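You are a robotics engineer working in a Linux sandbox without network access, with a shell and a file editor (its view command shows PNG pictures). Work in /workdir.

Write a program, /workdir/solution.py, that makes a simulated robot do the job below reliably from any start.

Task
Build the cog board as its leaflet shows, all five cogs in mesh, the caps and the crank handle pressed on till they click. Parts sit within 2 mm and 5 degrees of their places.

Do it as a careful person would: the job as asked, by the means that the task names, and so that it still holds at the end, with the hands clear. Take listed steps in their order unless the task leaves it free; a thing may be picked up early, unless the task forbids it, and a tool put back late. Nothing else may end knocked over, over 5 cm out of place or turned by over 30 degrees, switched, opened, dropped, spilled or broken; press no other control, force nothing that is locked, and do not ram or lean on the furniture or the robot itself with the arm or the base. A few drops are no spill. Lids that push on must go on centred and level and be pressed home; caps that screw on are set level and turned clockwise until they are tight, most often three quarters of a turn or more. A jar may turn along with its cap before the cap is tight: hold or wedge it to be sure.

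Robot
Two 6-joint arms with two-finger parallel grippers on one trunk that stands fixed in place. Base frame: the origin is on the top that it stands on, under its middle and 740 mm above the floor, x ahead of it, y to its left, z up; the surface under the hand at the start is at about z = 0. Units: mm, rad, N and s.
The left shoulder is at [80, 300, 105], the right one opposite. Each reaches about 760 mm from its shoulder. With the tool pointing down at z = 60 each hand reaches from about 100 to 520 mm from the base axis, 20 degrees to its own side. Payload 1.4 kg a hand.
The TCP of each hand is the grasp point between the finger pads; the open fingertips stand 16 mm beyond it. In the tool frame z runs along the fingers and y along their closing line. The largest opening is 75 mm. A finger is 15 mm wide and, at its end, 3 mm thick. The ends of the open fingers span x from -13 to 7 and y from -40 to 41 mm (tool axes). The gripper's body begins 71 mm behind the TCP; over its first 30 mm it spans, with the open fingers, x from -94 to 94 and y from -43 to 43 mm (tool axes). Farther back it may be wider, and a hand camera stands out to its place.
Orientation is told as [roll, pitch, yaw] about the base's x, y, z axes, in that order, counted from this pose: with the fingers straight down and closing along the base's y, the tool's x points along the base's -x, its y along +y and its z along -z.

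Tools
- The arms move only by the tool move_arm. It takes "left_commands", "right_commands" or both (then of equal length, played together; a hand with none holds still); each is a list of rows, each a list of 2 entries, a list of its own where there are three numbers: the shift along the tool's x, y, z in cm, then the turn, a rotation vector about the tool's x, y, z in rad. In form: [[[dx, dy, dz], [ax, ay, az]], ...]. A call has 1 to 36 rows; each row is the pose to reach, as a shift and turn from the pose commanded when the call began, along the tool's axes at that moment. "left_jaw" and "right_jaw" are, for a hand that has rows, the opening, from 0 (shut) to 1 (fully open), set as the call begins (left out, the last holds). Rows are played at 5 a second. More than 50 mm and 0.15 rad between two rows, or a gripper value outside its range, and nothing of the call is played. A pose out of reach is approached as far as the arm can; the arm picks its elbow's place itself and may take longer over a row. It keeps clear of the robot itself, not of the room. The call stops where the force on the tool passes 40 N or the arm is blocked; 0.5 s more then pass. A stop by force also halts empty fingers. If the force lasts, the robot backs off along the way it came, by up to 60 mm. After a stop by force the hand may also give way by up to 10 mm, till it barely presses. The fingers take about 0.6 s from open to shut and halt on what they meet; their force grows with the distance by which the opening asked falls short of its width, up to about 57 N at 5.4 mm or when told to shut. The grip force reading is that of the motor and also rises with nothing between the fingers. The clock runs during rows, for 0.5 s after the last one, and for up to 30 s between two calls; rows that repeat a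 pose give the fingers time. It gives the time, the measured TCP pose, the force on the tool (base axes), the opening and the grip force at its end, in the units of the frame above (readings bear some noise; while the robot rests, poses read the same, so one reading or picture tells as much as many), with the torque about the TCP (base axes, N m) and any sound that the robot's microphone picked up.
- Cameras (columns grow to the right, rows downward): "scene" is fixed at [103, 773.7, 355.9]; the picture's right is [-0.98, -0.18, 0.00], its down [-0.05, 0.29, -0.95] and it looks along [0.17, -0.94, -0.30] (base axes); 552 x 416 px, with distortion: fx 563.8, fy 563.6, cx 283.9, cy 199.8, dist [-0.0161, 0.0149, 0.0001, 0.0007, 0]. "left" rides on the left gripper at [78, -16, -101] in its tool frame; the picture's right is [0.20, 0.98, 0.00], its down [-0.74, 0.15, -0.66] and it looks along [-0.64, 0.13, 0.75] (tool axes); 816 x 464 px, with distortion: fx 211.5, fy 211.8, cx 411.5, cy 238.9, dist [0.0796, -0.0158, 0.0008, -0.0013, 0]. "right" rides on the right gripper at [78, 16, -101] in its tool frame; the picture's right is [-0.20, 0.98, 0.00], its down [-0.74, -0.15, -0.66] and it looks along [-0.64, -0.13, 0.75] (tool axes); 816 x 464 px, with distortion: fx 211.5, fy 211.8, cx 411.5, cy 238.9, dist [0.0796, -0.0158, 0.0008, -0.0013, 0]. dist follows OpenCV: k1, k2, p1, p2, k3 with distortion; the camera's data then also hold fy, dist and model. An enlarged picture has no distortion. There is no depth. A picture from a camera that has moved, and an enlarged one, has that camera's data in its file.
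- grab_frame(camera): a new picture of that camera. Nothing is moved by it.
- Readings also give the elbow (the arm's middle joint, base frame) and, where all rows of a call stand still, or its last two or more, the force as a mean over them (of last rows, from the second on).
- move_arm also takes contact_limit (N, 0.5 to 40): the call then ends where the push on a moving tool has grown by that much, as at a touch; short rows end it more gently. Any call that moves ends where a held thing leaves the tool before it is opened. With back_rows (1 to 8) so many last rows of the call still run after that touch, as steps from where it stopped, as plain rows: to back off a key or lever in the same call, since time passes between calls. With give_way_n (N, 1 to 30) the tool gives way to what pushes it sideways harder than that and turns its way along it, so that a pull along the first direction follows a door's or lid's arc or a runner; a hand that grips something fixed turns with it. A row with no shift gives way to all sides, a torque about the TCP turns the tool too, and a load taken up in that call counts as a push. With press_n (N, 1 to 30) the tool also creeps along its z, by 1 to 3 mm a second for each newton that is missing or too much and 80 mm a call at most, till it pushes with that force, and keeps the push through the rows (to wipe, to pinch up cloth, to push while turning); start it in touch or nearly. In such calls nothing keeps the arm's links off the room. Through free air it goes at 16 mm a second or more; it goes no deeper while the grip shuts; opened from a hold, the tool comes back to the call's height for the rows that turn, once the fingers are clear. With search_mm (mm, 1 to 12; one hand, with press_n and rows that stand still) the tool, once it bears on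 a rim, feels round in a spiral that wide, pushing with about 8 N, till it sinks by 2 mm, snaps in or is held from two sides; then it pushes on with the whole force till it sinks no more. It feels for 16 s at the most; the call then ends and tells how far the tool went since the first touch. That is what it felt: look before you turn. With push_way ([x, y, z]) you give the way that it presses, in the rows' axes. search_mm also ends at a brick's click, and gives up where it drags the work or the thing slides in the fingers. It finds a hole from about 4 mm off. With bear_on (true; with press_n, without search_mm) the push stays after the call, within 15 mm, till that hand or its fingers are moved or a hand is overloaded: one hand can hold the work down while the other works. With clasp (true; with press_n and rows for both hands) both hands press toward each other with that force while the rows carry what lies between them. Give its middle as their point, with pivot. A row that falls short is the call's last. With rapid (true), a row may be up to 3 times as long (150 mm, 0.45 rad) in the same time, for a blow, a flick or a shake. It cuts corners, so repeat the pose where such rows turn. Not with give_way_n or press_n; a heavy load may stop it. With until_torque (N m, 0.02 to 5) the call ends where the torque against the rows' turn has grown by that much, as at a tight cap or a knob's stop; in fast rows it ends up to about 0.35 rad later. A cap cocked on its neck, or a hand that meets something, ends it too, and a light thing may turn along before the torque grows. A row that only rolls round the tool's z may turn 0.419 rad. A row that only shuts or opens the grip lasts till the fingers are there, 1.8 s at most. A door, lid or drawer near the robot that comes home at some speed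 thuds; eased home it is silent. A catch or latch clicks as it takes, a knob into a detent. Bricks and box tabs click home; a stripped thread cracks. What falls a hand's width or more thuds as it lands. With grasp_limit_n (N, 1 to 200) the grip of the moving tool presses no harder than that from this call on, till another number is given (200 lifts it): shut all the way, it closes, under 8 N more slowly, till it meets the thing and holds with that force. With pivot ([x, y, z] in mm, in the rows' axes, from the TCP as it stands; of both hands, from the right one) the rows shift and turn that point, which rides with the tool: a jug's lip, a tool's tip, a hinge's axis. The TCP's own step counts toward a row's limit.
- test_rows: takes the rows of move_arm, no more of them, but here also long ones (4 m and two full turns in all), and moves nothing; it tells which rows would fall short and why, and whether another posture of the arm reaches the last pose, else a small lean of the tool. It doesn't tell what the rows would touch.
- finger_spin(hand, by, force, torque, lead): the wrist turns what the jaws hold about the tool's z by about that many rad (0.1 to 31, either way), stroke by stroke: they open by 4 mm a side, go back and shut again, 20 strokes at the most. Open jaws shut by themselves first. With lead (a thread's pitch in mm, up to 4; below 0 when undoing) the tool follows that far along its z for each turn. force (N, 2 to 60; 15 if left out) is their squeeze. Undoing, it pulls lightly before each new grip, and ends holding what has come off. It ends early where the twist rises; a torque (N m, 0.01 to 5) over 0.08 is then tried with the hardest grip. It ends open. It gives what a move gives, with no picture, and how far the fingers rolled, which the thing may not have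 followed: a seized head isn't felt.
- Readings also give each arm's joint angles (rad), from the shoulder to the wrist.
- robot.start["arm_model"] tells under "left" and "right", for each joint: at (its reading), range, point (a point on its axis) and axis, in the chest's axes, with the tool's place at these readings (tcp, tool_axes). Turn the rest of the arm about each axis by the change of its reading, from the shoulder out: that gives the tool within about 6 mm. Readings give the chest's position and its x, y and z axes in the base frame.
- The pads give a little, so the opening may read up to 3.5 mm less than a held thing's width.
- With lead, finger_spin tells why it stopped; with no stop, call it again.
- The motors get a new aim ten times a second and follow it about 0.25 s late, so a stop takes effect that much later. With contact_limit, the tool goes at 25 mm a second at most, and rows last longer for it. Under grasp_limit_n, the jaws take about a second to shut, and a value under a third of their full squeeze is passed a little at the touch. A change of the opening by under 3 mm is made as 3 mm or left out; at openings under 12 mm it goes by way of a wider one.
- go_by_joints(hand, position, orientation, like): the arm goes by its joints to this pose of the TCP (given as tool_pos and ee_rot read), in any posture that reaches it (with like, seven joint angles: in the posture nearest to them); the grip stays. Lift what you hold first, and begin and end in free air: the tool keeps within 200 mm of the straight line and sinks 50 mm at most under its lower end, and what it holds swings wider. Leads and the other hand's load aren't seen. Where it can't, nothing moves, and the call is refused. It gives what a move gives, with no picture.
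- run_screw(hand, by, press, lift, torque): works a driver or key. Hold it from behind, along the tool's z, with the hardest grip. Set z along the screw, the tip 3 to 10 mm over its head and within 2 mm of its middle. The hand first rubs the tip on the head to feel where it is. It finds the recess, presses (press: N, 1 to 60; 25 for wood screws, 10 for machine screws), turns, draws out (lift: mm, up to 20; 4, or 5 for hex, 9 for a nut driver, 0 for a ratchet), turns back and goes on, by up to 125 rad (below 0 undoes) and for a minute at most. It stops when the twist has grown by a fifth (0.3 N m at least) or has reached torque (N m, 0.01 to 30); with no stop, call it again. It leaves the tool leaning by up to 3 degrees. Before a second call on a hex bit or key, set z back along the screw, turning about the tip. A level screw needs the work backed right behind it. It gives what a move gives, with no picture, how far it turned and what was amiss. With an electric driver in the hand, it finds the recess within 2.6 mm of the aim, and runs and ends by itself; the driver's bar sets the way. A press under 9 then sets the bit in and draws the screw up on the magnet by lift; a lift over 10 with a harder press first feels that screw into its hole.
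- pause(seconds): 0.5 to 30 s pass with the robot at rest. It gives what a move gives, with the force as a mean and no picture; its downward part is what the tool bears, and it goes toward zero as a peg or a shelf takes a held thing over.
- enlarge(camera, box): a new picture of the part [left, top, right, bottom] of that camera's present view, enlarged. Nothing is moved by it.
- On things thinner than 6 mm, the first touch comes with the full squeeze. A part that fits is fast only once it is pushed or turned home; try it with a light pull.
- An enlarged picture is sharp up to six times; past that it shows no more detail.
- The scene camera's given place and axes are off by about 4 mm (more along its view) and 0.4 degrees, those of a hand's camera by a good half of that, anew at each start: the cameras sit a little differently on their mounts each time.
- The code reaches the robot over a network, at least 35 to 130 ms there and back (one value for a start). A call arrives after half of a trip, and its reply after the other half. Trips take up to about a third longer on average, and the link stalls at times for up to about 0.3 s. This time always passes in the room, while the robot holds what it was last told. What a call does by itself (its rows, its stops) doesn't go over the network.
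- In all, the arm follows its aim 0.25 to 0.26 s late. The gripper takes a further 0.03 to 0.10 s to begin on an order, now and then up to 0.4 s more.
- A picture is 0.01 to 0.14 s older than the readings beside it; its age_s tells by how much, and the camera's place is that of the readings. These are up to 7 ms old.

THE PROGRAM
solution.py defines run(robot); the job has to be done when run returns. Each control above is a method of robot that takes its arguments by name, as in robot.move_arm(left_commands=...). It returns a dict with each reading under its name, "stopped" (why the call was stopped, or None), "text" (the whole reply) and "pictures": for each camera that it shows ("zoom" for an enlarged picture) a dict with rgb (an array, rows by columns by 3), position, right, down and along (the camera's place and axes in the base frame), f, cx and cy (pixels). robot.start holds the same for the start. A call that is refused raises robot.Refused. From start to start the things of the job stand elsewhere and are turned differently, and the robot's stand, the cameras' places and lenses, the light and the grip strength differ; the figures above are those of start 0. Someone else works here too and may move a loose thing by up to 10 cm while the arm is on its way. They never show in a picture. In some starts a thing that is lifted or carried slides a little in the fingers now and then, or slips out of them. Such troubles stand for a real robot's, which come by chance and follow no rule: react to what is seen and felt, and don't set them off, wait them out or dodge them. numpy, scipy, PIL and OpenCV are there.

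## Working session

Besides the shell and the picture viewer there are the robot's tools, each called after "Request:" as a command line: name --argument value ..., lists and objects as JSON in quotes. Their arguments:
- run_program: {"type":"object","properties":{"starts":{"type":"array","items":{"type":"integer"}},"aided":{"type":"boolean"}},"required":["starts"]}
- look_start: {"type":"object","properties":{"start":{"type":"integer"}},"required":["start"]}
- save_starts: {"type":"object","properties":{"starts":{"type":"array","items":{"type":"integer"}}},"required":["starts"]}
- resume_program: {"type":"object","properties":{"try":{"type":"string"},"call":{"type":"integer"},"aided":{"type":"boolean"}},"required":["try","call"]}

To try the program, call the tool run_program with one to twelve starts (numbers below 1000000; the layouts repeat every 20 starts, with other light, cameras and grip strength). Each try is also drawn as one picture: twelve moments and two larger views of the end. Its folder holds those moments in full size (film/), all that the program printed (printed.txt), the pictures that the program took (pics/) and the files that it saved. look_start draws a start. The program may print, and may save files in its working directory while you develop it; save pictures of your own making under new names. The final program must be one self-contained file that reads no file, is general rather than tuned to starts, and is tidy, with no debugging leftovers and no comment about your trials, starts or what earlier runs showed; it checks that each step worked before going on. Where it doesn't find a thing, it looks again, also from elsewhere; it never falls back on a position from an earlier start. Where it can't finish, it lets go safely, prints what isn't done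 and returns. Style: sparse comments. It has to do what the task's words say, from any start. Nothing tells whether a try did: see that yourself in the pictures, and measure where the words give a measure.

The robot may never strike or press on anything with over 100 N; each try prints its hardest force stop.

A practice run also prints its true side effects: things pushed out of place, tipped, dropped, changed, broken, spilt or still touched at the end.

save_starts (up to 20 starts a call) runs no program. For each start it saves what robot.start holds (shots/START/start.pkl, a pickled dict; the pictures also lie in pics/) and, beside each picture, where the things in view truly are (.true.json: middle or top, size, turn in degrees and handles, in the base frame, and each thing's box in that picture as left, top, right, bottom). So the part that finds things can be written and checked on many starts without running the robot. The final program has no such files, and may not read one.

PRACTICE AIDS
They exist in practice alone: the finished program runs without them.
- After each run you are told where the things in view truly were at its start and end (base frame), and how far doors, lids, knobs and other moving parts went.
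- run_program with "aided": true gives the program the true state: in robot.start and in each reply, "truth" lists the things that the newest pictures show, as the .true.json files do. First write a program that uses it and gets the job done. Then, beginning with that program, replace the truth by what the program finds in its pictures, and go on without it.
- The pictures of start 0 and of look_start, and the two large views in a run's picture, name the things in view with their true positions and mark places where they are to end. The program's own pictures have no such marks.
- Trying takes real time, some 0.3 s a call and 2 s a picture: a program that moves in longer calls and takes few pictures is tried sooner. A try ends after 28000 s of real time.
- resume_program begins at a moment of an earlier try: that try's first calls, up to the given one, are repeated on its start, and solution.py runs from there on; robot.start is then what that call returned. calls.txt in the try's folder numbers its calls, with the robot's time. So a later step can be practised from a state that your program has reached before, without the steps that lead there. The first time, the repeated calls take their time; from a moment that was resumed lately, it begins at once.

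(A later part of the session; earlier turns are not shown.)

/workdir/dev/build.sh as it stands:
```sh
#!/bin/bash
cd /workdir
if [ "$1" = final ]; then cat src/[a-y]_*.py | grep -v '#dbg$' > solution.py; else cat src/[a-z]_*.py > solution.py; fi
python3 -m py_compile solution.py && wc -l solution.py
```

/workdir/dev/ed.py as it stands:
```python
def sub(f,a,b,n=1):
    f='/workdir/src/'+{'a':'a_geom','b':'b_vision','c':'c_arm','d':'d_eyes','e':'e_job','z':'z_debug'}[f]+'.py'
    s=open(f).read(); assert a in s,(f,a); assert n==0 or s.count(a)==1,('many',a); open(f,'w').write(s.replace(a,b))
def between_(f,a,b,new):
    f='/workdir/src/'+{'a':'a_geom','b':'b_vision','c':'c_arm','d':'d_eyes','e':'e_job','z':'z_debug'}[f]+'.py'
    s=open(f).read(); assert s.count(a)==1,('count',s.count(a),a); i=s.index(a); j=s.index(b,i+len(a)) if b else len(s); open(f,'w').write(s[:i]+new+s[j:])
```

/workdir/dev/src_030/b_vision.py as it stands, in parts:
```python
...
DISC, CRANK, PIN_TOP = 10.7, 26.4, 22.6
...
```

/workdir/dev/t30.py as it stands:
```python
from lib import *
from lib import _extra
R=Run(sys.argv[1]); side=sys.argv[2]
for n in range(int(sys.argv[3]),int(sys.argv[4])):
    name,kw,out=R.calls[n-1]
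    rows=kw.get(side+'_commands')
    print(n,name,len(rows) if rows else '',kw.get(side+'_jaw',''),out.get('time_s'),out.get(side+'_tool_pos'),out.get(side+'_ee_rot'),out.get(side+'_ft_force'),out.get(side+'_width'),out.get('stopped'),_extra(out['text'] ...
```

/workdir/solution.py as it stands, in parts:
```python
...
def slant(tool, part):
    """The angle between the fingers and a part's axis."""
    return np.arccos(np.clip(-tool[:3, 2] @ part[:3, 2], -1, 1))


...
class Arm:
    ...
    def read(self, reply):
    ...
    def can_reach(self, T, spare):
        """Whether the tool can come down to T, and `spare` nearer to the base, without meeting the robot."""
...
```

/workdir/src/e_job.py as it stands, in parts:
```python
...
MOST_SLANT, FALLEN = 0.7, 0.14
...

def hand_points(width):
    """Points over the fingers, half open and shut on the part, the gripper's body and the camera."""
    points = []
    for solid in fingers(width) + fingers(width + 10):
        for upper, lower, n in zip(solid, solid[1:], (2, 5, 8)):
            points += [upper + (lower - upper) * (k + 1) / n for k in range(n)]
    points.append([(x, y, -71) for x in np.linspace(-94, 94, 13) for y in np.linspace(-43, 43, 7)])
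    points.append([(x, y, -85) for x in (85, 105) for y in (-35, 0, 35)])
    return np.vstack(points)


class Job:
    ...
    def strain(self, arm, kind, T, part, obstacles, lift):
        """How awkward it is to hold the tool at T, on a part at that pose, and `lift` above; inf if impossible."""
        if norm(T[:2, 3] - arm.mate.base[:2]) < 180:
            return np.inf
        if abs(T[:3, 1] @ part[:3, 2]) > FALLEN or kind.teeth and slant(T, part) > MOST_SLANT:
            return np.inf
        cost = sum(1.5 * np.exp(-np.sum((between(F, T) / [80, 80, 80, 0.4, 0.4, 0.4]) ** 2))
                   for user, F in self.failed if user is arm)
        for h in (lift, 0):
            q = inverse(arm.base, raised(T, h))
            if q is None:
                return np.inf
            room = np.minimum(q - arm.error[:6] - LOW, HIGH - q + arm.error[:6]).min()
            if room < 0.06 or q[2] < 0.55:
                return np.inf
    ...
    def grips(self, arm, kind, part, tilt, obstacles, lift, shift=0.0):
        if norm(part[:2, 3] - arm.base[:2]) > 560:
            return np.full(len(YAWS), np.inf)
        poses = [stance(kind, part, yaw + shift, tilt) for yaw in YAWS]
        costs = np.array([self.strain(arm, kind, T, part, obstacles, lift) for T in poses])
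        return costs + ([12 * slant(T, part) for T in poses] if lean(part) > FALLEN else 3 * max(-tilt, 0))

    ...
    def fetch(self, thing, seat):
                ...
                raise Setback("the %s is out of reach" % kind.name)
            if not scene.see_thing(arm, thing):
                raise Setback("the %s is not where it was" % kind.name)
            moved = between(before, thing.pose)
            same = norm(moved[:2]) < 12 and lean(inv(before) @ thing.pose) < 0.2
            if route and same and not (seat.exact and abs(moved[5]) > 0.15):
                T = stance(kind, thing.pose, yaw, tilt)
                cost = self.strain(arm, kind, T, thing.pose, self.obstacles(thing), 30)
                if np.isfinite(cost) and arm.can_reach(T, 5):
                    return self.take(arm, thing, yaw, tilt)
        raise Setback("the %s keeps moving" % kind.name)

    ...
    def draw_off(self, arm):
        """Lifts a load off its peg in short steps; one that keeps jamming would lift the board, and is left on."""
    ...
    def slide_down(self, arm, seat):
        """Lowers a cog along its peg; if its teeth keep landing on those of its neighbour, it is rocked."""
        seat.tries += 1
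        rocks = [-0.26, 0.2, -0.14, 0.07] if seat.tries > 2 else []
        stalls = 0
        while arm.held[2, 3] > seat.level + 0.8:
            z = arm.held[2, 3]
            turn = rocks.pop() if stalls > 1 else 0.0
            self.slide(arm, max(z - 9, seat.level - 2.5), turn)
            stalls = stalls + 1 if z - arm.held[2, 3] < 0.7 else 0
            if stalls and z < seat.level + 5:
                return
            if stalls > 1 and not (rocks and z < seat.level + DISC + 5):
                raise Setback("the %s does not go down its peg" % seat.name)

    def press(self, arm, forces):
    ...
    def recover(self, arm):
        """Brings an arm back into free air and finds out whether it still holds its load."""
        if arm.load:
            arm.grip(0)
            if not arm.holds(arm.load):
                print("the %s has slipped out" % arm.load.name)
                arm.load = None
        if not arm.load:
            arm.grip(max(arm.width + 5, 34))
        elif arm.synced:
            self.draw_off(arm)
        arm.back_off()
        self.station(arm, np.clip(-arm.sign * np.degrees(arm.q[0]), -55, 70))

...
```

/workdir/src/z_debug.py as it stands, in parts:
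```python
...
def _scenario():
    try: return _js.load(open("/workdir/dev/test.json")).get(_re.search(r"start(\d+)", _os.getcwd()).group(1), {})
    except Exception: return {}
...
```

Request:
run_program --starts '[106,108,109]'

```text
start 106: the program ran to its end; ended at 635 s after 495 calls; force stops 0; side effects: none; picture: runs/031_start106/film.png
truly, at the start (base frame, mm): cog board middle [290.0, -30.0, 29.0], turned -90.0 degrees; red cog middle [275.0, 250.0, 17.0], turned 142.0 degrees; yellow cog middle [261.0, -284.0, 17.0], turned -150.0 degrees; blue cog middle [405.0, 245.0, 17.0], turned 68.0 degrees; green cog middle [169.0, -355.0, 13.0], turned 138.0 degrees; orange cog middle [351.0, -288.0, 17.0], turned -2.0 degrees; white peg cap middle [250.0, 337.0, 13.0], turned -90.0 degrees; white peg cap middle [310.0, 337.0, 13.0], turned -90.0 degrees; white peg cap middle [370.0, 337.0, 13.0], turned -90.0 degrees; white peg cap middle [358.0, -378.0, 13.0], turned -86.0 degrees; white peg cap middle [434.0, -277.0, 13.0], turned -86.0 degrees; purple crank handle middle [440.0, -367.0, 27.0], turned -86.0 degrees; big cog tray middle [340.0, 275.0, 6.0], turned -90.0 degrees; small cog tray middle [349.0, -328.0, 6.0], turned -86.0 degrees; cog board leaflet middle [600.0, 78.0, 133.0], turned -88.0 degrees
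truly, at the end (base frame, mm): cog board middle [290.0, -30.0, 29.0], turned -90.0 degrees; red cog middle [281.0, 60.0, 34.0], turned -90.0 degrees; yellow cog middle [310.0, 7.0, 34.0], turned -119.0 degrees; blue cog middle [282.0, -42.0, 34.0], turned 45.0 degrees; green cog middle [314.0, -93.0, 34.0], turned -75.0 degrees; orange cog middle [286.0, -141.0, 34.0], turned -22.0 degrees; white peg cap middle [310.0, 7.0, 57.0], turned -127.0 degrees; white peg cap middle [282.0, -41.0, 57.0], turned -130.0 degrees; white peg cap middle [281.0, 61.0, 57.0], turned -120.0 degrees; white peg cap middle [286.0, -142.0, 57.0], turned -79.0 degrees; white peg cap middle [314.0, -93.0, 57.0], turned -74.0 degrees; purple crank handle middle [281.0, 34.0, 56.0], turned -3.0 degrees; small cog tray middle [349.0, -328.0, 6.0], turned -86.0 degrees; big cog tray middle [340.0, 275.0, 6.0], turned -90.0 degrees
scenario {'twist': {'0': 0.2, '1': 0.39, '2': 0.22, '3': -0.31, '4': 0.26}}
the yellow cog does not go down its peg
the blue cog does not go down its peg
the green cog does not go down its peg
the orange cog does not go down its peg
The cog board is built.
calls 495 cpu 27

start 108: the program ran to its end; ended at 658 s after 556 calls; force stops 0; side effects: none; picture: runs/031_start108/film.png
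truly, at the start (base frame, mm): cog board middle [240.0, 70.0, 29.0], turned -90.0 degrees; red cog middle [225.0, 350.0, 17.0], turned 142.0 degrees; blue cog middle [355.0, 345.0, 17.0], turned 68.0 degrees; green cog middle [217.0, -282.0, 17.0], turned -86.0 degrees; orange cog middle [310.0, -211.0, 17.0], turned -12.0 degrees; white peg cap middle [200.0, 437.0, 13.0], turned -90.0 degrees; white peg cap middle [260.0, 437.0, 13.0], turned -90.0 degrees; white peg cap middle [320.0, 437.0, 13.0], turned -90.0 degrees; white peg cap middle [301.0, -301.0, 13.0], turned -96.0 degrees; white peg cap middle [393.0, -215.0, 13.0], turned -96.0 degrees; purple crank handle middle [384.0, -304.0, 27.0], turned -96.0 degrees; small cog tray middle [301.0, -251.0, 6.0], turned -96.0 degrees; big cog tray middle [290.0, 375.0, 6.0], turned -90.0 degrees; cog board leaflet middle [540.0, 172.0, 133.0], turned -91.0 degrees
truly, at the end (base frame, mm): cog board middle [232.0, 70.0, 29.0], turned -90.0 degrees; red cog middle [223.0, 161.0, 34.0], turned -89.0 degrees; yellow cog middle [251.0, 107.0, 34.0], turned -121.0 degrees; blue cog middle [224.0, 59.0, 34.0], turned -29.0 degrees; green cog middle [256.0, 7.0, 34.0], turned -45.0 degrees; orange cog middle [229.0, -42.0, 34.0], turned 41.0 degrees; white peg cap middle [223.0, 161.0, 57.0], turned -149.0 degrees; white peg cap middle [224.0, 59.0, 57.0], turned 140.0 degrees; white peg cap middle [252.0, 107.0, 57.0], turned -131.0 degrees; white peg cap middle [256.0, 7.0, 57.0], turned -87.0 degrees; purple crank handle middle [223.0, 135.0, 56.0], turned -31.0 degrees; big cog tray middle [290.0, 375.0, 6.0], turned -90.0 degrees; small cog tray middle [301.0, -251.0, 6.0], turned -96.0 degrees; cog board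 leaflet middle [540.0, 172.0, 133.0], turned -91.0 degrees
scenario {'twist': {'0': 0.2, '1': 0.39, '2': 0.22, '3': -0.31, '4': 0.26}, 'cock': {'0': [0.08, 0], '2': [0.12, 0], '4': [-0.12, 0.05]}}
the yellow cog does not go down its peg
the blue cog does not go down its peg
the green cog does not go down its peg
the orange cog does not go down its peg
The cog board is built.
calls 556 cpu 29

start 109: the program ran to its end; ended at 281 s after 218 calls; force stops 0; side effects: cog yellow is still touched; picture: runs/031_start109/film.png
truly, at the start (base frame, mm): cog board middle [290.0, -30.0, 29.0], turned -90.0 degrees; red cog middle [275.0, 250.0, 17.0], turned 142.0 degrees; yellow cog middle [155.0, -332.0, 13.0], turned 143.0 degrees; blue cog middle [405.0, 245.0, 17.0], turned 68.0 degrees; green cog middle [270.0, -376.0, 17.0], turned -81.0 degrees; orange cog middle [357.0, -298.0, 17.0], turned -7.0 degrees; white peg cap middle [250.0, 337.0, 13.0], turned -90.0 degrees; white peg cap middle [310.0, 337.0, 13.0], turned -90.0 degrees; white peg cap middle [370.0, 337.0, 13.0], turned -90.0 degrees; white peg cap middle [355.0, -388.0, 13.0], turned -91.0 degrees; white peg cap middle [440.0, -295.0, 13.0], turned -91.0 degrees; purple crank handle middle [438.0, -385.0, 27.0], turned -91.0 degrees; big cog tray middle [340.0, 275.0, 6.0], turned -90.0 degrees; small cog tray middle [351.0, -338.0, 6.0], turned -91.0 degrees; cog board leaflet middle [605.0, 135.0, 133.0], turned -90.0 degrees
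truly, at the end (base frame, mm): cog board middle [290.0, -30.0, 29.0], turned -90.0 degrees; red cog middle [280.0, 61.0, 34.0], turned -90.0 degrees; yellow cog middle [310.0, 7.0, 45.0], turned -48.0 degrees; blue cog middle [405.0, 245.0, 17.0], turned 68.0 degrees; green cog middle [270.0, -376.0, 17.0], turned -81.0 degrees; white peg cap middle [250.0, 337.0, 13.0], turned -90.0 degrees; white peg cap middle [440.0, -295.0, 13.0], turned -91.0 degrees; big cog tray middle [340.0, 275.0, 6.0], turned -90.0 degrees; cog board leaflet middle [605.0, 135.0, 133.0], turned -90.0 degrees; small cog tray middle [351.0, -338.0, 6.0], turned -91.0 degrees
scenario {'twist': {'0': -0.3, '1': -0.39, '3': 0.31, '4': 0.26}, 'cock': {'1': [0.1, 0.1], '3': [-0.16, 0], '4': [0, 0.15]}}
the red cog is not between the fingers
the yellow cog does not go down its peg
out of the right arm's reach
out of the right arm's reach
out of the right arm's reach
out of the right arm's reach
out of the right arm's reach
out of the right arm's reach
out of the right arm's reach
out of the right arm's reach
out of the right arm's reach
out of the right arm's reach
out of the right arm's reach
out of the right arm's reach
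out of the right arm's reach
Not done: yellow cog, blue cog, green cog, orange cog, cap over the red cog, cap over the yellow cog, cap over the blue cog, cap over the green cog, cap over the orange cog, handle
calls 218 cpu 15
```

```bash
cd /workdir; grep -A14 -E "TESTCOCK|does not go" runs/031_start109/log.txt | cut -c1-150 | head -40;  grep -B12 -m1 "does not go" runs/031_start109/log.txt | cut -c1-150; echo; grep -A9 -E "TESTCOCK" runs/031_start108/log.txt | cut -c1-150; echo;  grep -A7 -E "does not go" runs/031_start106/log.txt | cut -c1-150 | grep -E "lower|SETBACK"; cd dev; python3 t30.py 031_start109 right 203 210 | cut -c1-150
```

```text
[205 262s] SETBACK the yellow cog does not go down its peg
[206 263s] TESTCOCK [0.1, 0.1]
[206 263s] SETBACK out of the right arm's reach
[207 265s] SETBACK out of the right arm's reach
[208 266s] SETBACK out of the right arm's reach
[209 268s] SETBACK out of the right arm's reach
[210 269s] SETBACK out of the right arm's reach
[211 271s] SETBACK out of the right arm's reach
[212 272s] SETBACK out of the right arm's reach
[213 274s] SETBACK out of the right arm's reach
[214 275s] SETBACK out of the right arm's reach
[215 276s] SETBACK out of the right arm's reach
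[216 278s] SETBACK out of the right arm's reach
[217 279s] SETBACK out of the right arm's reach
[218 281s] SETBACK out of the right arm's reach
[196 249s] settled [19.23 37.3  62.72] peg [19.56 37.05]
[197 250s] dipped -1.4 [-1.2 -2.1  0.5]
[197 250s] engaged [19.61 36.36 54.82]
[198 252s] lower 45.8 0.00 [19.12 37.08 43.34] lean 0.3 [1.2 3.5 0.5]
[199 253s] lower 41.3 -0.39 [17.99 36.3  44.55] lean 0.4 [-1.6 -3.5 -1.7]
[199 253s] TESTTWIST -0.39
[200 255s] lower 35.6 0.00 [18.2  36.93 35.39] lean 0.2 [1.1 3.1 0.2]
[201 256s] lower 26.4 0.00 [18.82 37.79 32.1 ] lean 0.4 [0.5 3.8 6.2]
[202 258s] lower 23.1 0.00 [18.92 37.83 31.79] lean 0.4 [1.  1.4 7.4]
[203 259s] lower 22.8 0.00 [19.52 37.16 30.92] lean 0.6 [0.1 2.6 8.3]
[204 260s] lower 21.9 0.00 [19.61 37.31 31.05] lean 0.6 [0.5 3.4 9.4]
[205 262s] lower 22.0 0.00 [19.59 37.27 30.83] lean 0.6 [0.6 3.  8.4]
[205 262s] SETBACK the yellow cog does not go down its peg

[143 139s] TESTCOCK [0.08, 0]
[144 140s] lower 29.7 0.00 [-13.05  90.64  27.66] lean 1.5 [ 1.9 -1.1 -3.2]
[145 142s] lower 36.7 0.00 [-15.31  90.71  36.08] lean 0.7 [-0.9 -0.4 -2.3]
[146 143s] lower 45.1 0.00 [-15.82  91.08  43.31] lean 0.6 [ 1.3  0.  -2.5]
[147 144s] lower 52.3 0.00 [-15.68  91.76  51.34] lean 0.4 [ 0.6  0.7 -1.9]
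[148 146s] lower 60.3 0.00 [-15.91  92.86  60.08] lean 0.1 [ 0.7  0.3 -2.3]
[149 147s] lower 69.1 0.00 [-16.4   92.94  68.71] lean 0.1 [-0.2  0.5 -1.7]
[154 149s] load red cog 0.96 [337] surprise 1.1 [ 0.15  0.11  0.31 -4.13 -0.15  2.06] [0.04 0.04 0.13]
[154 149s] pin 0 0.0 [-0.12  0.    0.  ]
[154 149s] board left False [397 237  35] [408 238  41] doubt 1.6 surprise 13.2 [0.03 0.11 0.09]
--
[256 279s] TESTCOCK [0.12, 0]
[257 280s] lower 41.2 0.00 [ -8.7  -12.86  40.7 ] lean 0.4 [-0.5  3.  -1.6]
[258 282s] lower 49.7 0.00 [ -8.7  -12.51  46.6 ] lean 0.4 [ 0.  -0.9 -1.9]
[259 283s] lower 55.6 0.00 [ -9.78 -11.64  52.68] lean 0.6 [ 0.9  0.9 -1.8]
[260 284s] lower 61.7 0.00 [-10.55 -10.57  59.04] lean 0.4 [-0.1  0.6 -2.2]
[261 286s] lower 68.0 0.00 [-10.43  -9.43  65.36] lean 0.5 [ 0.2 -0.7 -1.5]
[262 287s] lower 74.4 0.00 [-10.82  -8.77  72.04] lean 0.6 [-0.3  0.6 -1.7]
[268 294s] load blue cog 0.19 [297] surprise 1.7 [-1.34 -0.18  0.98 -6.39  0.59  1.7 ] [0.12 0.15 0.45]
[268 294s] load blue cog 0.98 [307] surprise 3.0 [ 0.05  0.23 -0.1  -5.62 -0.5  11.85] [0.03 0.05 0.15]
[268 294s] board left True [383   0  33] [391   0  33] doubt 2.3 surprise 1.4 [0.04 0.08 0.13]
--
[359 408s] TESTCOCK [-0.12, 0.05]
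[360 410s] lower 41.2 0.00 [  -5.54 -111.11   36.35] lean 1.3 [ 2.6  0.8 -1.4]
[361 411s] lower 45.3 0.00 [  -9.43 -112.43   36.54] lean 1.9 [ 0.6  0.8 -5.3]
[362 413s] lower 27.3 0.00 [  -9.32 -111.81   34.5 ] lean 0.7 [3.4 1.5 5. ]
[363 414s] lower 43.5 0.00 [  -9.58 -111.6    43.  ] lean 0.2 [-1.4 -1.4 -1.3]
[364 416s] lower 52.0 0.00 [ -10.17 -112.19   49.28] lean 0.4 [ 0.3 -0.4 -1.7]
[365 417s] lower 58.3 0.00 [ -10.72 -113.05   54.49] lean 0.7 [ 0.4 -0.3 -1.6]
[366 419s] lower 63.5 0.00 [ -11.74 -114.63   60.17] lean 0.9 [-0.3  0.4 -2. ]
[367 420s] lower 69.2 0.00 [ -12.29 -115.47   65.41] lean 0.4 [-1.3  0.8 -1. ]
[368 421s] lower 74.4 0.00 [ -12.36 -115.35   71.92] lean 0.5 [ 0.1 -1.  -1.3]

[141 194s] SETBACK the yellow cog does not go down its peg
[143 196s] lower 41.7 0.00 [20.03 37.79 43.75] lean 0.4 [-1.3 -2.2 -1.1]
[144 198s] lower 52.7 0.00 [20.05 38.   55.63] lean 0.1 [-2.5 -2.3 -0.8]
[145 199s] lower 64.6 0.00 [19.3  37.18 65.66] lean 0.2 [-0.4 -1.1 -1.1]
[198 265s] SETBACK the blue cog does not go down its peg
[200 268s] lower 39.6 0.00 [ -9.45 -12.71  40.91] lean 0.5 [-2.1  3.6 -0.8]
[201 269s] lower 49.9 0.00 [-10.07 -12.11  51.15] lean 0.2 [-1.8  3.2 -2.3]
[202 271s] lower 60.1 0.00 [ -9.95 -12.56  61.87] lean 0.3 [-2.7  2.6 -1. ]
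[203 272s] lower 70.9 0.00 [ -9.5  -13.43  73.35] lean 0.5 [-3.2  2.8 -2.3]
[250 330s] SETBACK the green cog does not go down its peg
[252 333s] lower 41.5 0.00 [ 24.7  -64.09  42.71] lean 0.3 [-0.2 -1.2 -0.9]
[253 334s] lower 51.7 0.00 [ 25.65 -63.5   51.22] lean 0.3 [ 0.3  0.1 -1. ]
[254 336s] lower 60.2 0.00 [ 26.03 -63.23  58.12] lean 0.2 [-0.5 -0.5 -2.1]
[255 337s] lower 67.1 0.00 [ 26.93 -62.66  65.9 ] lean 0.2 [ 0.1 -0.3 -0.8]
[300 395s] SETBACK the orange cog does not go down its peg
[302 398s] lower 39.6 0.00 [  -4.53 -111.64   38.31] lean 0.4 [ 0.8  0.2 -2. ]
[303 400s] lower 47.3 0.00 [  -5.4  -112.22   44.91] lean 0.4 [ 0.5 -0.9 -1.2]
[304 401s] lower 53.9 0.00 [  -6.05 -112.68   52.82] lean 0.3 [-0.6  0.8 -2.6]
[305 402s] lower 61.8 0.00 [  -7.   -113.31   60.1 ] lean 0.4 [ 0.   0.  -1.9]
[306 404s] lower 69.1 0.00 [  -8.24 -114.15   68.  ] lean 0.4 [ 0.8  0.  -1.7]
203 move_arm 4  259.1 [314.1, -4.2, 63.7] [0.042, 0.215, 2.105] [0.1, 2.6, 8.3] 20.5 None []
204 move_arm 4  260.5 [314.8, -4.5, 63.6] [0.042, 0.215, 2.103] [0.5, 3.4, 9.4] 20.5 None []
205 move_arm 4  262.0 [314.7, -4.6, 63.4] [0.042, 0.215, 2.103] [0.6, 3.0, 8.4] 20.5 None []
206 move_arm 4 0.0 263.4 [314.1, -5.1, 64.1] [0.043, 0.218, 2.105] [-0.6, -1.6, -0.5] 20.2 None []
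207 move_arm 4 0.0 264.9 [314.2, -5.3, 64.1] [0.043, 0.218, 2.105] [-0.6, -0.9, 0.0] 20.2 None []
208 move_arm 4 0.0 266.3 [314.2, -5.3, 64.1] [0.043, 0.218, 2.105] [-0.3, -2.3, -1.1] 20.2 None []
209 move_arm 4 0.0 267.7 [314.2, -5.3, 64.1] [0.043, 0.218, 2.105] [-0.7, -1.7, -0.1] 20.2 None []
```

```bash
cd /workdir/dev; python3 - <<'EOF'
from ed import *
sub('e','''        elif arm.synced:
            self.draw_off(arm)
''','')
sub('e','''            if stalls > 1 and not (rocks and z < seat.level + DISC + 5):
''','''            if stalls > 1 and not (rocks and z < seat.level + DISC + 5):
                self.draw_off(arm)
''')
import json
t=json.load(open('test.json'))
t['110']={"twist":{"0":-0.3,"2":0.22,"3":0.31,"4":0.26},"cock":{"0":[0.2,0],"2":[0.25,0],"3":[-0.25,0],"4":[0.22,0]}}
json.dump(t,open('test.json','w'))
EOF
cd ..; dev/build.sh
```

```text
1951 solution.py
```

Request:
run_program --starts '[109,110]'

```text
start 109: the program ran to its end; ended at 473 s after 369 calls; force stops 0; side effects: cog green is still touched; picture: runs/032_start109/film.png
truly, at the start (base frame, mm): cog board middle [290.0, -30.0, 29.0], turned -90.0 degrees; red cog middle [275.0, 250.0, 17.0], turned 142.0 degrees; yellow cog middle [155.0, -332.0, 13.0], turned 143.0 degrees; blue cog middle [405.0, 245.0, 17.0], turned 68.0 degrees; green cog middle [270.0, -376.0, 17.0], turned -81.0 degrees; orange cog middle [357.0, -298.0, 17.0], turned -7.0 degrees; white peg cap middle [250.0, 337.0, 13.0], turned -90.0 degrees; white peg cap middle [310.0, 337.0, 13.0], turned -90.0 degrees; white peg cap middle [370.0, 337.0, 13.0], turned -90.0 degrees; white peg cap middle [355.0, -388.0, 13.0], turned -91.0 degrees; white peg cap middle [440.0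, -295.0, 13.0], turned -91.0 degrees; purple crank handle middle [438.0, -385.0, 27.0], turned -91.0 degrees; big cog tray middle [340.0, 275.0, 6.0], turned -90.0 degrees; small cog tray middle [351.0, -338.0, 6.0], turned -91.0 degrees; cog board leaflet middle [605.0, 135.0, 133.0], turned -90.0 degrees
truly, at the end (base frame, mm): cog board middle [286.0, -32.0, 29.0], turned -92.0 degrees; red cog middle [279.0, 60.0, 34.0], turned -92.0 degrees; yellow cog middle [306.0, 5.0, 34.0], turned 153.0 degrees; blue cog middle [277.0, -43.0, 34.0], turned 19.0 degrees; green cog middle [215.0, -171.0, 122.0], turned -26.0 degrees; orange cog middle [357.0, -298.0, 17.0], turned -7.0 degrees; white peg cap middle [250.0, 337.0, 13.0], turned -90.0 degrees; white peg cap middle [310.0, 337.0, 13.0], turned -90.0 degrees; white peg cap middle [370.0, 337.0, 13.0], turned -90.0 degrees; white peg cap middle [355.0, -388.0, 13.0], turned -91.0 degrees; white peg cap middle [440.0, -295.0, 13.0], turned -91.0 degrees; purple crank handle middle [438.0, -385.0, 27.0], turned -91.0 degrees; big cog tray middle [340.0, 275.0, 6.0], turned -90.0 degrees; small cog tray middle [351.0, -338.0, 6.0], turned -91.0 degrees
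scenario {'twist': {'0': -0.3, '1': -0.39, '3': 0.31, '4': 0.26}, 'cock': {'1': [0.1, 0.1], '3': [-0.16, 0], '4': [0, 0.15]}}
out of the right arm's reach
out of the right arm's reach
the green cog does not go down its peg
there is no free place for the green cog
there is no free place for the green cog
there is no free place for the green cog
there is no free place for the green cog
there is no free place for the green cog
there is no free place for the green cog
there is no free place for the green cog
there is no free place for the green cog
there is no free place for the green cog
there is no free place for the green cog
there is no free place for the green cog
there is no free place for the green cog
there is no free place for the green cog
Not done: green cog, orange cog, cap over the red cog, cap over the yellow cog, cap over the blue cog, cap over the green cog, cap over the orange cog, handle
calls 369 cpu 27

start 110: the program ran to its end; ended at 677 s after 557 calls; force stops 0; side effects: none; picture: runs/032_start110/film.png
truly, at the start (base frame, mm): cog board middle [290.0, 20.0, 29.0], turned -90.0 degrees; red cog middle [275.0, 300.0, 17.0], turned 142.0 degrees; blue cog middle [405.0, 295.0, 17.0], turned 68.0 degrees; green cog middle [254.0, -288.0, 17.0], turned 85.0 degrees; orange cog middle [355.0, -265.0, 17.0], turned -6.0 degrees; white peg cap middle [250.0, 387.0, 13.0], turned -90.0 degrees; white peg cap middle [310.0, 387.0, 13.0], turned -90.0 degrees; white peg cap middle [370.0, 387.0, 13.0], turned -90.0 degrees; white peg cap middle [355.0, -355.0, 13.0], turned -90.0 degrees; white peg cap middle [438.0, -260.0, 13.0], turned -90.0 degrees; purple crank handle middle [438.0, -350.0, 27.0], turned -90.0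 degrees; small cog tray middle [350.0, -305.0, 6.0], turned -90.0 degrees; big cog tray middle [340.0, 325.0, 6.0], turned -90.0 degrees; cog board leaflet middle [588.0, 153.0, 133.0], turned -91.0 degrees
truly, at the end (base frame, mm): cog board middle [266.0, 11.0, 29.0], turned -87.0 degrees; red cog middle [253.0, 101.0, 34.0], turned -86.0 degrees; yellow cog middle [284.0, 49.0, 34.0], turned 153.0 degrees; blue cog middle [258.0, -1.0, 34.0], turned 21.0 degrees; green cog middle [292.0, -51.0, 34.0], turned -104.0 degrees; orange cog middle [267.0, -101.0, 34.0], turned 37.0 degrees; white peg cap middle [284.0, 49.0, 57.0], turned -116.0 degrees; white peg cap middle [258.0, -1.0, 57.0], turned 151.0 degrees; white peg cap middle [252.0, 101.0, 57.0], turned -109.0 degrees; white peg cap middle [267.0, -101.0, 57.0], turned -69.0 degrees; white peg cap middle [293.0, -51.0, 57.0], turned -106.0 degrees; purple crank handle middle [254.0, 74.0, 56.0], turned 2.0 degrees; big cog tray middle [340.0, 325.0, 6.0], turned -90.0 degrees; small cog tray middle [350.0, -305.0, 6.0], turned -90.0 degrees; cog board leaflet middle [588.0, 153.0, 133.0], turned -91.0 degrees
scenario {'twist': {'0': -0.3, '2': 0.22, '3': 0.31, '4': 0.26}, 'cock': {'0': [0.2, 0], '2': [0.25, 0], '3': [-0.25, 0], '4': [0.22, 0]}}
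the red cog sticks on its peg
the blue cog sticks on its peg
the green cog sticks on its peg
the orange cog sticks on its peg
the cap is not between the fingers
The cog board is built.
calls 557 cpu 33
```

```bash
cd /workdir; grep -n -A75 "===== green" runs/032_start109/log.txt | cut -c1-170
```

```text
233:[258 338s] ===== green cog
234-[259 338s] route green cog 1.4 right 330 0.15 [ 272.08 -376.      2.3 ]
235-[263 346s] measure green cog 0.98 [500] [ 270.64 -375.27    5.68] lean 0.7 [0.03 0.08 0.19]
236-[266 349s] measure green cog 0.97 [382] [ 271.62 -375.26    6.27] lean 0.8 [0.04 0.04 0.15]
237-[271 354s] grip green cog 20.70 [ 2.29  0.06 30.06]
238-[274 360s] load green cog 0.96 [230] surprise 3.1 [-0.59 -0.14  1.86  0.44 -1.02  3.62] [0.05 0.07 0.23]
239-[274 360s] board right True [400  22  70] [401  43  92] doubt 1.6 surprise 1.6 [0.05 0.08 0.1 ]
240-[274 360s] measure blue cog 0.93 [218] [281.96 -38.56  21.43] lean 0.7 [0.17 0.17 0.52]
241-[274 360s] seat blue cog [0.45 0.79 0.43] lean 0.7 turn 0.0
242-[274 360s] miss [-0.94  1.57 18.4 ]
243-[277 362s] load green cog 0.93 [267] surprise 0.6 [ 0.03  0.08 -0.33  0.03 -0.41 -0.01] [0.05 0.06 0.2 ]
244-[277 362s] board right True [372   0  53] [376   0  65] doubt 1.1 surprise 1.5 [0.06 0.14 0.14]
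245-[277 362s] measure blue cog 0.93 [230] [281.78 -38.06  20.58] lean 0.9 [0.16 0.13 0.5 ]
246-[277 362s] seat blue cog [ 0.25  1.52 -0.42] lean 0.9 turn -0.1
247-[277 362s] miss [-1.5   0.05 -0.35]
248-[279 365s] settled [ 24.74 -62.37  69.14] peg [ 24.33 -63.27]
249-[280 366s] dipped -0.9 [ 0.6 -0.2  0. ]
250-[280 366s] engaged [ 23.22 -63.9   54.42]
251-[281 368s] lower 45.4 0.00 [ 23.86 -63.55  43.78] lean 0.2 [3.3 1.2 0.8]
252-[282 369s] lower 41.8 0.31 [ 23.7  -63.81  39.65] lean 0.5 [3.4 1.1 0.8]
253-[282 369s] TESTTWIST 0.31
254-[283 370s] lower 30.6 0.00 [ 24.07 -63.74  31.34] lean 0.2 [1.4 0.8 4. ]
255-[284 372s] lower 22.3 0.00 [ 24.68 -64.35  29.86] lean 0.1 [0.1 1.  8.9]
256-[285 373s] lower 20.9 0.00 [ 24.69 -64.35  29.7 ] lean 0.1 [0.6 0.5 9.8]
257-[286 375s] lower 20.7 0.00 [ 24.58 -64.15  29.7 ] lean 0.1 [-0.8  1.  11. ]
258-[286 375s] TESTCOCK [-0.16, 0]
259-[287 376s] lower 38.7 0.00 [ 22.09 -63.14  36.79] lean 1.1 [3.  1.7 0.6]
260-[288 377s] lower 45.8 0.00 [ 18.52 -65.15  44.2 ] lean 1.3 [-0.1 -0.7 -1.1]
261-[289 379s] lower 53.2 0.00 [ 17.45 -65.9   52.26] lean 0.3 [ 1.6  1.  -0.7]
262-[290 380s] lower 61.3 0.00 [ 18.14 -66.18  61.04] lean 0.0 [ 0.1 -1.1 -1.8]
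263-[291 382s] lower 70.0 0.00 [ 19.43 -64.78  71.18] lean 0.2 [ 1.6  0.3 -0.4]
264-[291 382s] SETBACK the green cog does not go down its peg
265-[297 390s] board right False [51  6  6] [136   7  22] doubt 2.4 surprise 2.0 [0.2  0.29 0.41]
266-[297 390s] board right True [112   7  13] [141   8  18] doubt 10.0 surprise 1.5 [0.14 0.16 0.29]
267-[297 390s] SETBACK there is no free place for the green cog
268-[303 397s] board right True [110   7  11] [140   8  16] doubt 0.9 surprise 2.5 [0.13 0.14 0.25]
269-[303 397s] SETBACK there is no free place for the green cog
270-[309 404s] board right True [113   6  10] [140   7  16] doubt 0.8 surprise 0.9 [0.13 0.14 0.23]
271-[309 404s] SETBACK there is no free place for the green cog
272-[315 410s] board right True [113   6  10] [140   7  16] doubt 0.8 surprise 1.6 [0.13 0.13 0.22]
273-[315 410s] SETBACK there is no free place for the green cog
274-[321 417s] board right True [108   6  13] [142   8  18] doubt 0.8 surprise 1.3 [0.13 0.13 0.22]
275-[321 417s] SETBACK there is no free place for the green cog
276-[327 424s] board right True [114   7  14] [140   8  18] doubt 0.8 surprise 0.7 [0.12 0.13 0.21]
277-[327 424s] SETBACK there is no free place for the green cog
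278-[333 431s] board right True [110   6  13] [141   7  16] doubt 0.8 surprise 0.4 [0.13 0.13 0.22]
279-[333 431s] SETBACK there is no free place for the green cog
280-[339 438s] board right True [111   6  12] [141   7  15] doubt 0.8 surprise 1.7 [0.13 0.13 0.22]
281-[339 438s] SETBACK there is no free place for the green cog
282-[345 445s] board right True [110   7  11] [140   8  15] doubt 0.8 surprise 1.3 [0.13 0.14 0.22]
283-[345 445s] SETBACK there is no free place for the green cog
284-[351 452s] board right True [110   6  11] [141   7  15] doubt 0.8 surprise 1.0 [0.13 0.13 0.22]
285-[351 452s] SETBACK there is no free place for the green cog
286-[357 459s] board right True [111   6  12] [141   7  16] doubt 0.8 surprise 0.4 [0.13 0.13 0.21]
287-[357 459s] SETBACK there is no free place for the green cog
288-[363 466s] board right True [114   7  12] [141   8  16] doubt 0.8 surprise 1.2 [0.13 0.13 0.21]
289-[363 466s] SETBACK there is no free place for the green cog
290-[369 473s] board right True [115   7  11] [140   8  17] doubt 0.8 surprise 0.5 [0.12 0.13 0.2 ]
291-[369 473s] SETBACK there is no free place for the green cog
```

```bash
cd /workdir; grep -n -B8 -A4 "out of the right" runs/032_start109/log.txt | cut -c1-170 | head -50; ls runs/032_start109 | tail -22
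```

```text
156-[184 247s] lower 38.2 0.00 [19.12 37.14 40.35] lean 0.7 [ 0.4 -0.2  1.3]
157-[185 249s] lower 31.3 0.00 [19.4  37.39 33.69] lean 0.5 [0.3 0.1 0.4]
158-[186 250s] lower 24.7 0.00 [19.48 37.47 32.24] lean 0.5 [0.4 0.6 5.9]
159-[187 252s] lower 23.2 0.00 [19.49 37.48 32.09] lean 0.5 [0.1 0.  6.7]
160-[188 253s] lower 23.1 0.00 [19.5  37.51 31.98] lean 0.5 [ 0.2 -0.3  6. ]
161-[188 253s] TESTCOCK [0.1, 0.1]
162-[189 254s] lower 41.0 0.00 [19.29 36.78 43.41] lean 0.3 [-3.6 -3.2 -0.3]
163-[190 256s] lower 52.4 0.00 [18.79 36.11 51.33] lean 0.2 [-3.2 -2.8 -0.9]
164:[190 256s] SETBACK out of the right arm's reach
165-[197 265s] load yellow cog 0.19 [180] surprise 1.0 [-0.34  0.41 -0.17 -5.5   0.09  1.69] [0.16 0.2  0.75]
166-[197 265s] load yellow cog 0.97 [213] surprise 4.3 [ 0.09  0.13 -0.38 -5.17 -7.25 21.57] [0.05 0.09 0.26]
167-[197 265s] load yellow cog 0.98 [210] surprise 0.9 [  0.08   0.11  -0.39  -5.75  -5.15 -23.13] [0.05 0.09 0.28]
168-[197 265s] board right True [496 290 216] [500 330 285] doubt 2.4 surprise 1.1 [0.04 0.03 0.05]
--
170-[197 265s] pin 0 1.0 [-0.46 -0.46  1.  ]
171-[197 265s] seat red cog [ 0.14  0.94 -0.61] lean 0.2 turn 0.1
172-[197 265s] miss [-1.05 -1.88 23.75]
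173-[200 268s] load yellow cog 0.97 [244] surprise 0.4 [-0.01  0.04 -0.09  0.06 -0.16 -0.07] [0.04 0.07 0.24]
174-[200 268s] board right True [576 248 192] [584 249 290] doubt 1.4 surprise 4.5 [0.04 0.02 0.04]
175-[200 268s] measure red cog 0.85 [529] [280.29  63.71  20.94] lean 0.2 [0.07 0.07 0.19]
176-[200 268s] pin 0 1.0 [-0.5 -0.5  1. ]
177-[200 268s] seat red cog [-0.02  0.62 -0.07] lean 0.2 turn -0.2
178:[200 268s] SETBACK out of the right arm's reach
179-[207 278s] load yellow cog 0.97 [214] surprise 2.1 [ 0.23 -0.01  0.08  0.05 -0.44 -3.47] [0.05 0.07 0.24]
180-[207 278s] board right True [493  74 201] [494  76 266] doubt 1.5 surprise 2.3 [0.04 0.04 0.05]
181-[207 278s] measure red cog 0.97 [458] [280.41  63.26  21.02] lean 0.4 [0.05 0.11 0.21]
182-[207 278s] pin 0 1.0 [-0.5 -0.5  1. ]
d229_50_blue.jpg
d237_51_load.jpg
d237_52_yellow.jpg
d240_53_load.jpg
d240_54_yellow.jpg
d243_55_load.jpg
d243_56_yellow.jpg
d258_57_blue.jpg
d263_58_green.jpg
d266_59_green.jpg
d274_60_load.jpg
d274_61_blue.jpg
d277_62_load.jpg
d277_63_blue.jpg
film
film.png
fits.pkl
log.txt
pics
printed.txt
rec.pkl
solution.py
```

```bash
cd /workdir/dev; python3 - <<'EOF'
from ed import *
sub('e','''        if abs(T[:3, 1] @ part[:3, 2]) > FALLEN or kind.teeth and slant(T, part) > MOST_SLANT:
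            return np.inf
''','')
sub('e','''def hand_points(width):
''','''def graspable(kind, T, part):
    """Whether the pads meet a part's sides squarely when the tool is at T."""
    return abs(T[:3, 1] @ part[:3, 2]) < FALLEN and not (kind.teeth and slant(T, part) > MOST_SLANT)


def hand_points(width):
''')
sub('e','''        costs = np.array([self.strain(arm, kind, T, part, obstacles, lift) for T in poses])
''','''        costs = np.array([self.strain(arm, kind, T, part, obstacles, lift) if graspable(kind, T, part) else np.inf
                          for T in poses])
''')
sub('e','''                if np.isfinite(cost) and arm.can_reach(T, 5):
''','''                if np.isfinite(cost) and graspable(kind, T, thing.pose) and arm.can_reach(T, 5):
''')
EOF
cd ..; dev/build.sh; python3 -c "import ast;ast.parse(open('solution.py').read())"; grep -n "strain(" src/e_job.py
```

```text
1955 solution.py
183:    def strain(self, arm, kind, T, part, obstacles, lift):
219:        costs = np.array([self.strain(arm, kind, T, part, obstacles, lift) if graspable(kind, T, part) else np.inf
251:        costs = [cost + self.strain(arm, arm.load, T @ inv(arm.grasp), T, obstacles, lift) for cost, T in options]
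331:                cost = self.strain(arm, kind, T, thing.pose, self.obstacles(thing), 30)
515:            ((self.strain(arm, kind, tips(yaw, tilt), scene.place(seat), obstacles, 25) + 3 * abs(tilt), arm, yaw, tilt)
```

Request:
run_program --starts '[109,101,102,105]'

```text
start 109: the program ran to its end; ended at 639 s after 499 calls; force stops 0; side effects: none; picture: runs/033_start109/film.png
truly, at the start (base frame, mm): cog board middle [290.0, -30.0, 29.0], turned -90.0 degrees; red cog middle [275.0, 250.0, 17.0], turned 142.0 degrees; yellow cog middle [155.0, -332.0, 13.0], turned 143.0 degrees; blue cog middle [405.0, 245.0, 17.0], turned 68.0 degrees; green cog middle [270.0, -376.0, 17.0], turned -81.0 degrees; orange cog middle [357.0, -298.0, 17.0], turned -7.0 degrees; white peg cap middle [250.0, 337.0, 13.0], turned -90.0 degrees; white peg cap middle [310.0, 337.0, 13.0], turned -90.0 degrees; white peg cap middle [370.0, 337.0, 13.0], turned -90.0 degrees; white peg cap middle [355.0, -388.0, 13.0], turned -91.0 degrees; white peg cap middle [440.0, -295.0, 13.0], turned -91.0 degrees; purple crank handle middle [438.0, -385.0, 27.0], turned -91.0 degrees; big cog tray middle [340.0, 275.0, 6.0], turned -90.0 degrees; small cog tray middle [351.0, -338.0, 6.0], turned -91.0 degrees; cog board leaflet middle [605.0, 135.0, 133.0], turned -90.0 degrees
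truly, at the end (base frame, mm): cog board middle [286.0, -33.0, 29.0], turned -92.0 degrees; red cog middle [279.0, 58.0, 34.0], turned -93.0 degrees; yellow cog middle [307.0, 3.0, 34.0], turned 150.0 degrees; blue cog middle [277.0, -44.0, 34.0], turned 18.0 degrees; green cog middle [308.0, -97.0, 34.0], turned 29.0 degrees; orange cog middle [278.0, -145.0, 34.0], turned -23.0 degrees; white peg cap middle [307.0, 3.0, 57.0], turned -153.0 degrees; white peg cap middle [277.0, -44.0, 57.0], turned -166.0 degrees; white peg cap middle [280.0, 58.0, 57.0], turned -141.0 degrees; white peg cap middle [279.0, -145.0, 57.0], turned 16.0 degrees; white peg cap middle [308.0, -97.0, 57.0], turned -75.0 degrees; purple crank handle middle [278.0, 31.0, 56.0], turned -2.0 degrees; small cog tray middle [351.0, -338.0, 6.0], turned -91.0 degrees; big cog tray middle [340.0, 275.0, 6.0], turned -90.0 degrees
scenario {'twist': {'0': -0.3, '1': -0.39, '3': 0.31, '4': 0.26}, 'cock': {'1': [0.1, 0.1], '3': [-0.16, 0], '4': [0, 0.15]}}
out of the right arm's reach
the green cog does not go down its peg
the orange cog does not go down its peg
The cog board is built.
calls 499 cpu 27

start 101: the program ran to its end; ended at 821 s after 764 calls; force stops 0; side effects: none; picture: runs/033_start101/film.png
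truly, at the start (base frame, mm): cog board middle [240.0, 20.0, 29.0], turned -90.0 degrees; red cog middle [225.0, 300.0, 17.0], turned 142.0 degrees; yellow cog middle [205.0, -265.0, 17.0], turned -146.0 degrees; blue cog middle [355.0, 295.0, 17.0], turned 68.0 degrees; green cog middle [222.0, -353.0, 17.0], turned -72.0 degrees; orange cog middle [296.0, -263.0, 17.0], turned 2.0 degrees; white peg cap middle [200.0, 387.0, 13.0], turned -90.0 degrees; white peg cap middle [260.0, 387.0, 13.0], turned -90.0 degrees; white peg cap middle [320.0, 387.0, 13.0], turned -90.0 degrees; white peg cap middle [308.0, -352.0, 13.0], turned -82.0 degrees; white peg cap middle [377.0, -247.0, 13.0], turned -82.0 degrees; purple crank handle middle [389.0, -336.0, 27.0], turned -82.0 degrees; small cog tray middle [296.0, -303.0, 6.0], turned -82.0 degrees; big cog tray middle [290.0, 325.0, 6.0], turned -90.0 degrees; cog board leaflet middle [552.0, 176.0, 133.0], turned -88.0 degrees
truly, at the end (base frame, mm): cog board middle [240.0, 20.0, 29.0], turned -90.0 degrees; red cog middle [231.0, 111.0, 34.0], turned -90.0 degrees; yellow cog middle [260.0, 57.0, 34.0], turned -29.0 degrees; blue cog middle [232.0, 9.0, 34.0], turned 21.0 degrees; green cog middle [264.0, -43.0, 34.0], turned 65.0 degrees; orange cog middle [236.0, -92.0, 34.0], turned 41.0 degrees; white peg cap middle [260.0, 57.0, 57.0], turned 169.0 degrees; white peg cap middle [231.0, 111.0, 57.0], turned -168.0 degrees; white peg cap middle [232.0, 9.0, 57.0], turned -150.0 degrees; white peg cap middle [236.0, -92.0, 57.0], turned -22.0 degrees; white peg cap middle [264.0, -43.0, 57.0], turned -33.0 degrees; purple crank handle middle [104.0, -104.0, 9.0], turned -15.0 degrees; big cog tray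 middle [290.0, 325.0, 6.0], turned -90.0 degrees; small cog tray middle [296.0, -303.0, 6.0], turned -82.0 degrees; cog board leaflet middle [552.0, 176.0, 133.0], turned -88.0 degrees
scenario {'drop': {'6': [0.0, 90, 1.1, 0], '10': [0.0, 100, 0.8, 0]}, 'blind': {'2': 1}}
the left arm was stopped: out of reach
test drop
the handle has slipped out
Not done: handle
calls 764 cpu 48

start 102: the program ran to its end; ended at 331 s after 241 calls; force stops 0; side effects: none; picture: runs/033_start102/film.png
truly, at the start (base frame, mm): cog board middle [290.0, -130.0, 29.0], turned -90.0 degrees; red cog middle [275.0, 150.0, 17.0], turned 142.0 degrees; yellow cog middle [259.0, -473.0, 17.0], turned 162.0 degrees; blue cog middle [405.0, 145.0, 17.0], turned 68.0 degrees; green cog middle [149.0, -405.0, 13.0], turned 4.0 degrees; orange cog middle [353.0, -406.0, 17.0], turned -1.0 degrees; white peg cap middle [250.0, 237.0, 13.0], turned -90.0 degrees; white peg cap middle [310.0, 237.0, 13.0], turned -90.0 degrees; white peg cap middle [370.0, 237.0, 13.0], turned -90.0 degrees; white peg cap middle [360.0, -496.0, 13.0], turned -85.0 degrees; white peg cap middle [435.0, -395.0, 13.0], turned -85.0 degrees; purple crank handle middle [443.0, -484.0, 27.0], turned -85.0 degrees; big cog tray middle [340.0, 175.0, 6.0], turned -90.0 degrees; small cog tray middle [351.0, -447.0, 6.0], turned -85.0 degrees; cog board leaflet middle [595.0, 16.0, 133.0], turned -93.0 degrees
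truly, at the end (base frame, mm): cog board middle [290.0, -130.0, 29.0], turned -90.0 degrees; red cog middle [281.0, -39.0, 34.0], turned -90.0 degrees; yellow cog middle [310.0, -93.0, 34.0], turned -73.0 degrees; blue cog middle [463.0, 17.0, 13.0], turned 105.0 degrees; green cog middle [149.0, -405.0, 13.0], turned 4.0 degrees; orange cog middle [353.0, -406.0, 17.0], turned -1.0 degrees; white peg cap middle [250.0, 237.0, 13.0], turned -90.0 degrees; white peg cap middle [310.0, 237.0, 13.0], turned -90.0 degrees; white peg cap middle [370.0, 237.0, 13.0], turned -90.0 degrees; white peg cap middle [360.0, -496.0, 13.0], turned -85.0 degrees; white peg cap middle [435.0, -395.0, 13.0], turned -85.0 degrees; purple crank handle middle [443.0, -484.0, 27.0], turned -85.0 degrees; small cog tray middle [351.0, -447.0, 6.0], turned -85.0 degrees; big cog tray middle [340.0, 175.0, 6.0], turned -90.0 degrees
scenario {'drop': {'2': [0.35, 115, 0, 0], '8': [0.3, 110, 1.1, 1.57], '10': [0.3, 120, 0.8, -1.57]}}
test drop
the blue cog has slipped out
the grip on the blue cog failed
the grip on the blue cog failed
the grip on the blue cog failed
the grip on the blue cog failed
the grip on the blue cog failed
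the grip on the blue cog failed
the grip on the blue cog failed
the grip on the blue cog failed
the grip on the blue cog failed
Not done: blue cog, green cog, orange cog, cap over the red cog, cap over the yellow cog, cap over the blue cog, cap over the green cog, cap over the orange cog, handle
calls 241 cpu 19

start 105: the program ran to its end; ended at 606 s after 447 calls; force stops 0; side effects: none; picture: runs/033_start105/film.png
truly, at the start (base frame, mm): cog board middle [290.0, -130.0, 29.0], turned -90.0 degrees; red cog middle [275.0, 150.0, 17.0], turned 142.0 degrees; yellow cog middle [118.0, -423.0, 13.0], turned 165.0 degrees; blue cog middle [405.0, 145.0, 17.0], turned 68.0 degrees; green cog middle [184.0, -518.0, 13.0], turned -26.0 degrees; orange cog middle [360.0, -409.0, 17.0], turned -9.0 degrees; white peg cap middle [250.0, 237.0, 13.0], turned -90.0 degrees; white peg cap middle [310.0, 237.0, 13.0], turned -90.0 degrees; white peg cap middle [370.0, 237.0, 13.0], turned -90.0 degrees; white peg cap middle [356.0, -499.0, 13.0], turned -93.0 degrees; white peg cap middle [443.0, -408.0, 13.0], turned -93.0 degrees; purple crank handle middle [439.0, -498.0, 27.0], turned -93.0 degrees; big cog tray middle [340.0, 175.0, 6.0], turned -90.0 degrees; small cog tray middle [353.0, -449.0, 6.0], turned -93.0 degrees; cog board leaflet middle [588.0, -14.0, 133.0], turned -90.0 degrees
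truly, at the end (base frame, mm): cog board middle [290.0, -130.0, 29.0], turned -90.0 degrees; red cog middle [280.0, -39.0, 34.0], turned -89.0 degrees; yellow cog middle [309.0, -93.0, 34.0], turned -80.0 degrees; blue cog middle [282.0, -141.0, 34.0], turned 54.0 degrees; green cog middle [313.0, -192.0, 34.0], turned 126.0 degrees; orange cog middle [286.0, -241.0, 34.0], turned 20.0 degrees; white peg cap middle [281.0, -141.0, 57.0], turned 76.0 degrees; white peg cap middle [281.0, -39.0, 57.0], turned -180.0 degrees; white peg cap middle [309.0, -93.0, 57.0], turned -161.0 degrees; white peg cap middle [285.0, -241.0, 57.0], turned -44.0 degrees; white peg cap middle [314.0, -193.0, 57.0], turned 19.0 degrees; purple crank handle middle [281.0, -66.0, 56.0], turned 63.0 degrees; small cog tray middle [353.0, -449.0, 6.0], turned -93.0 degrees; big cog tray middle [344.0, 171.0, 6.0], turned -89.0 degrees
scenario {'drop': {'0': [0.55, 115, 0, 0], '5': [0.3, 100, 1.2, 0.7]}, 'blind': {'3': 3}}
test drop
the red cog has slipped out
test drop
the cap has slipped out
The cog board is built.
calls 447 cpu 34
```

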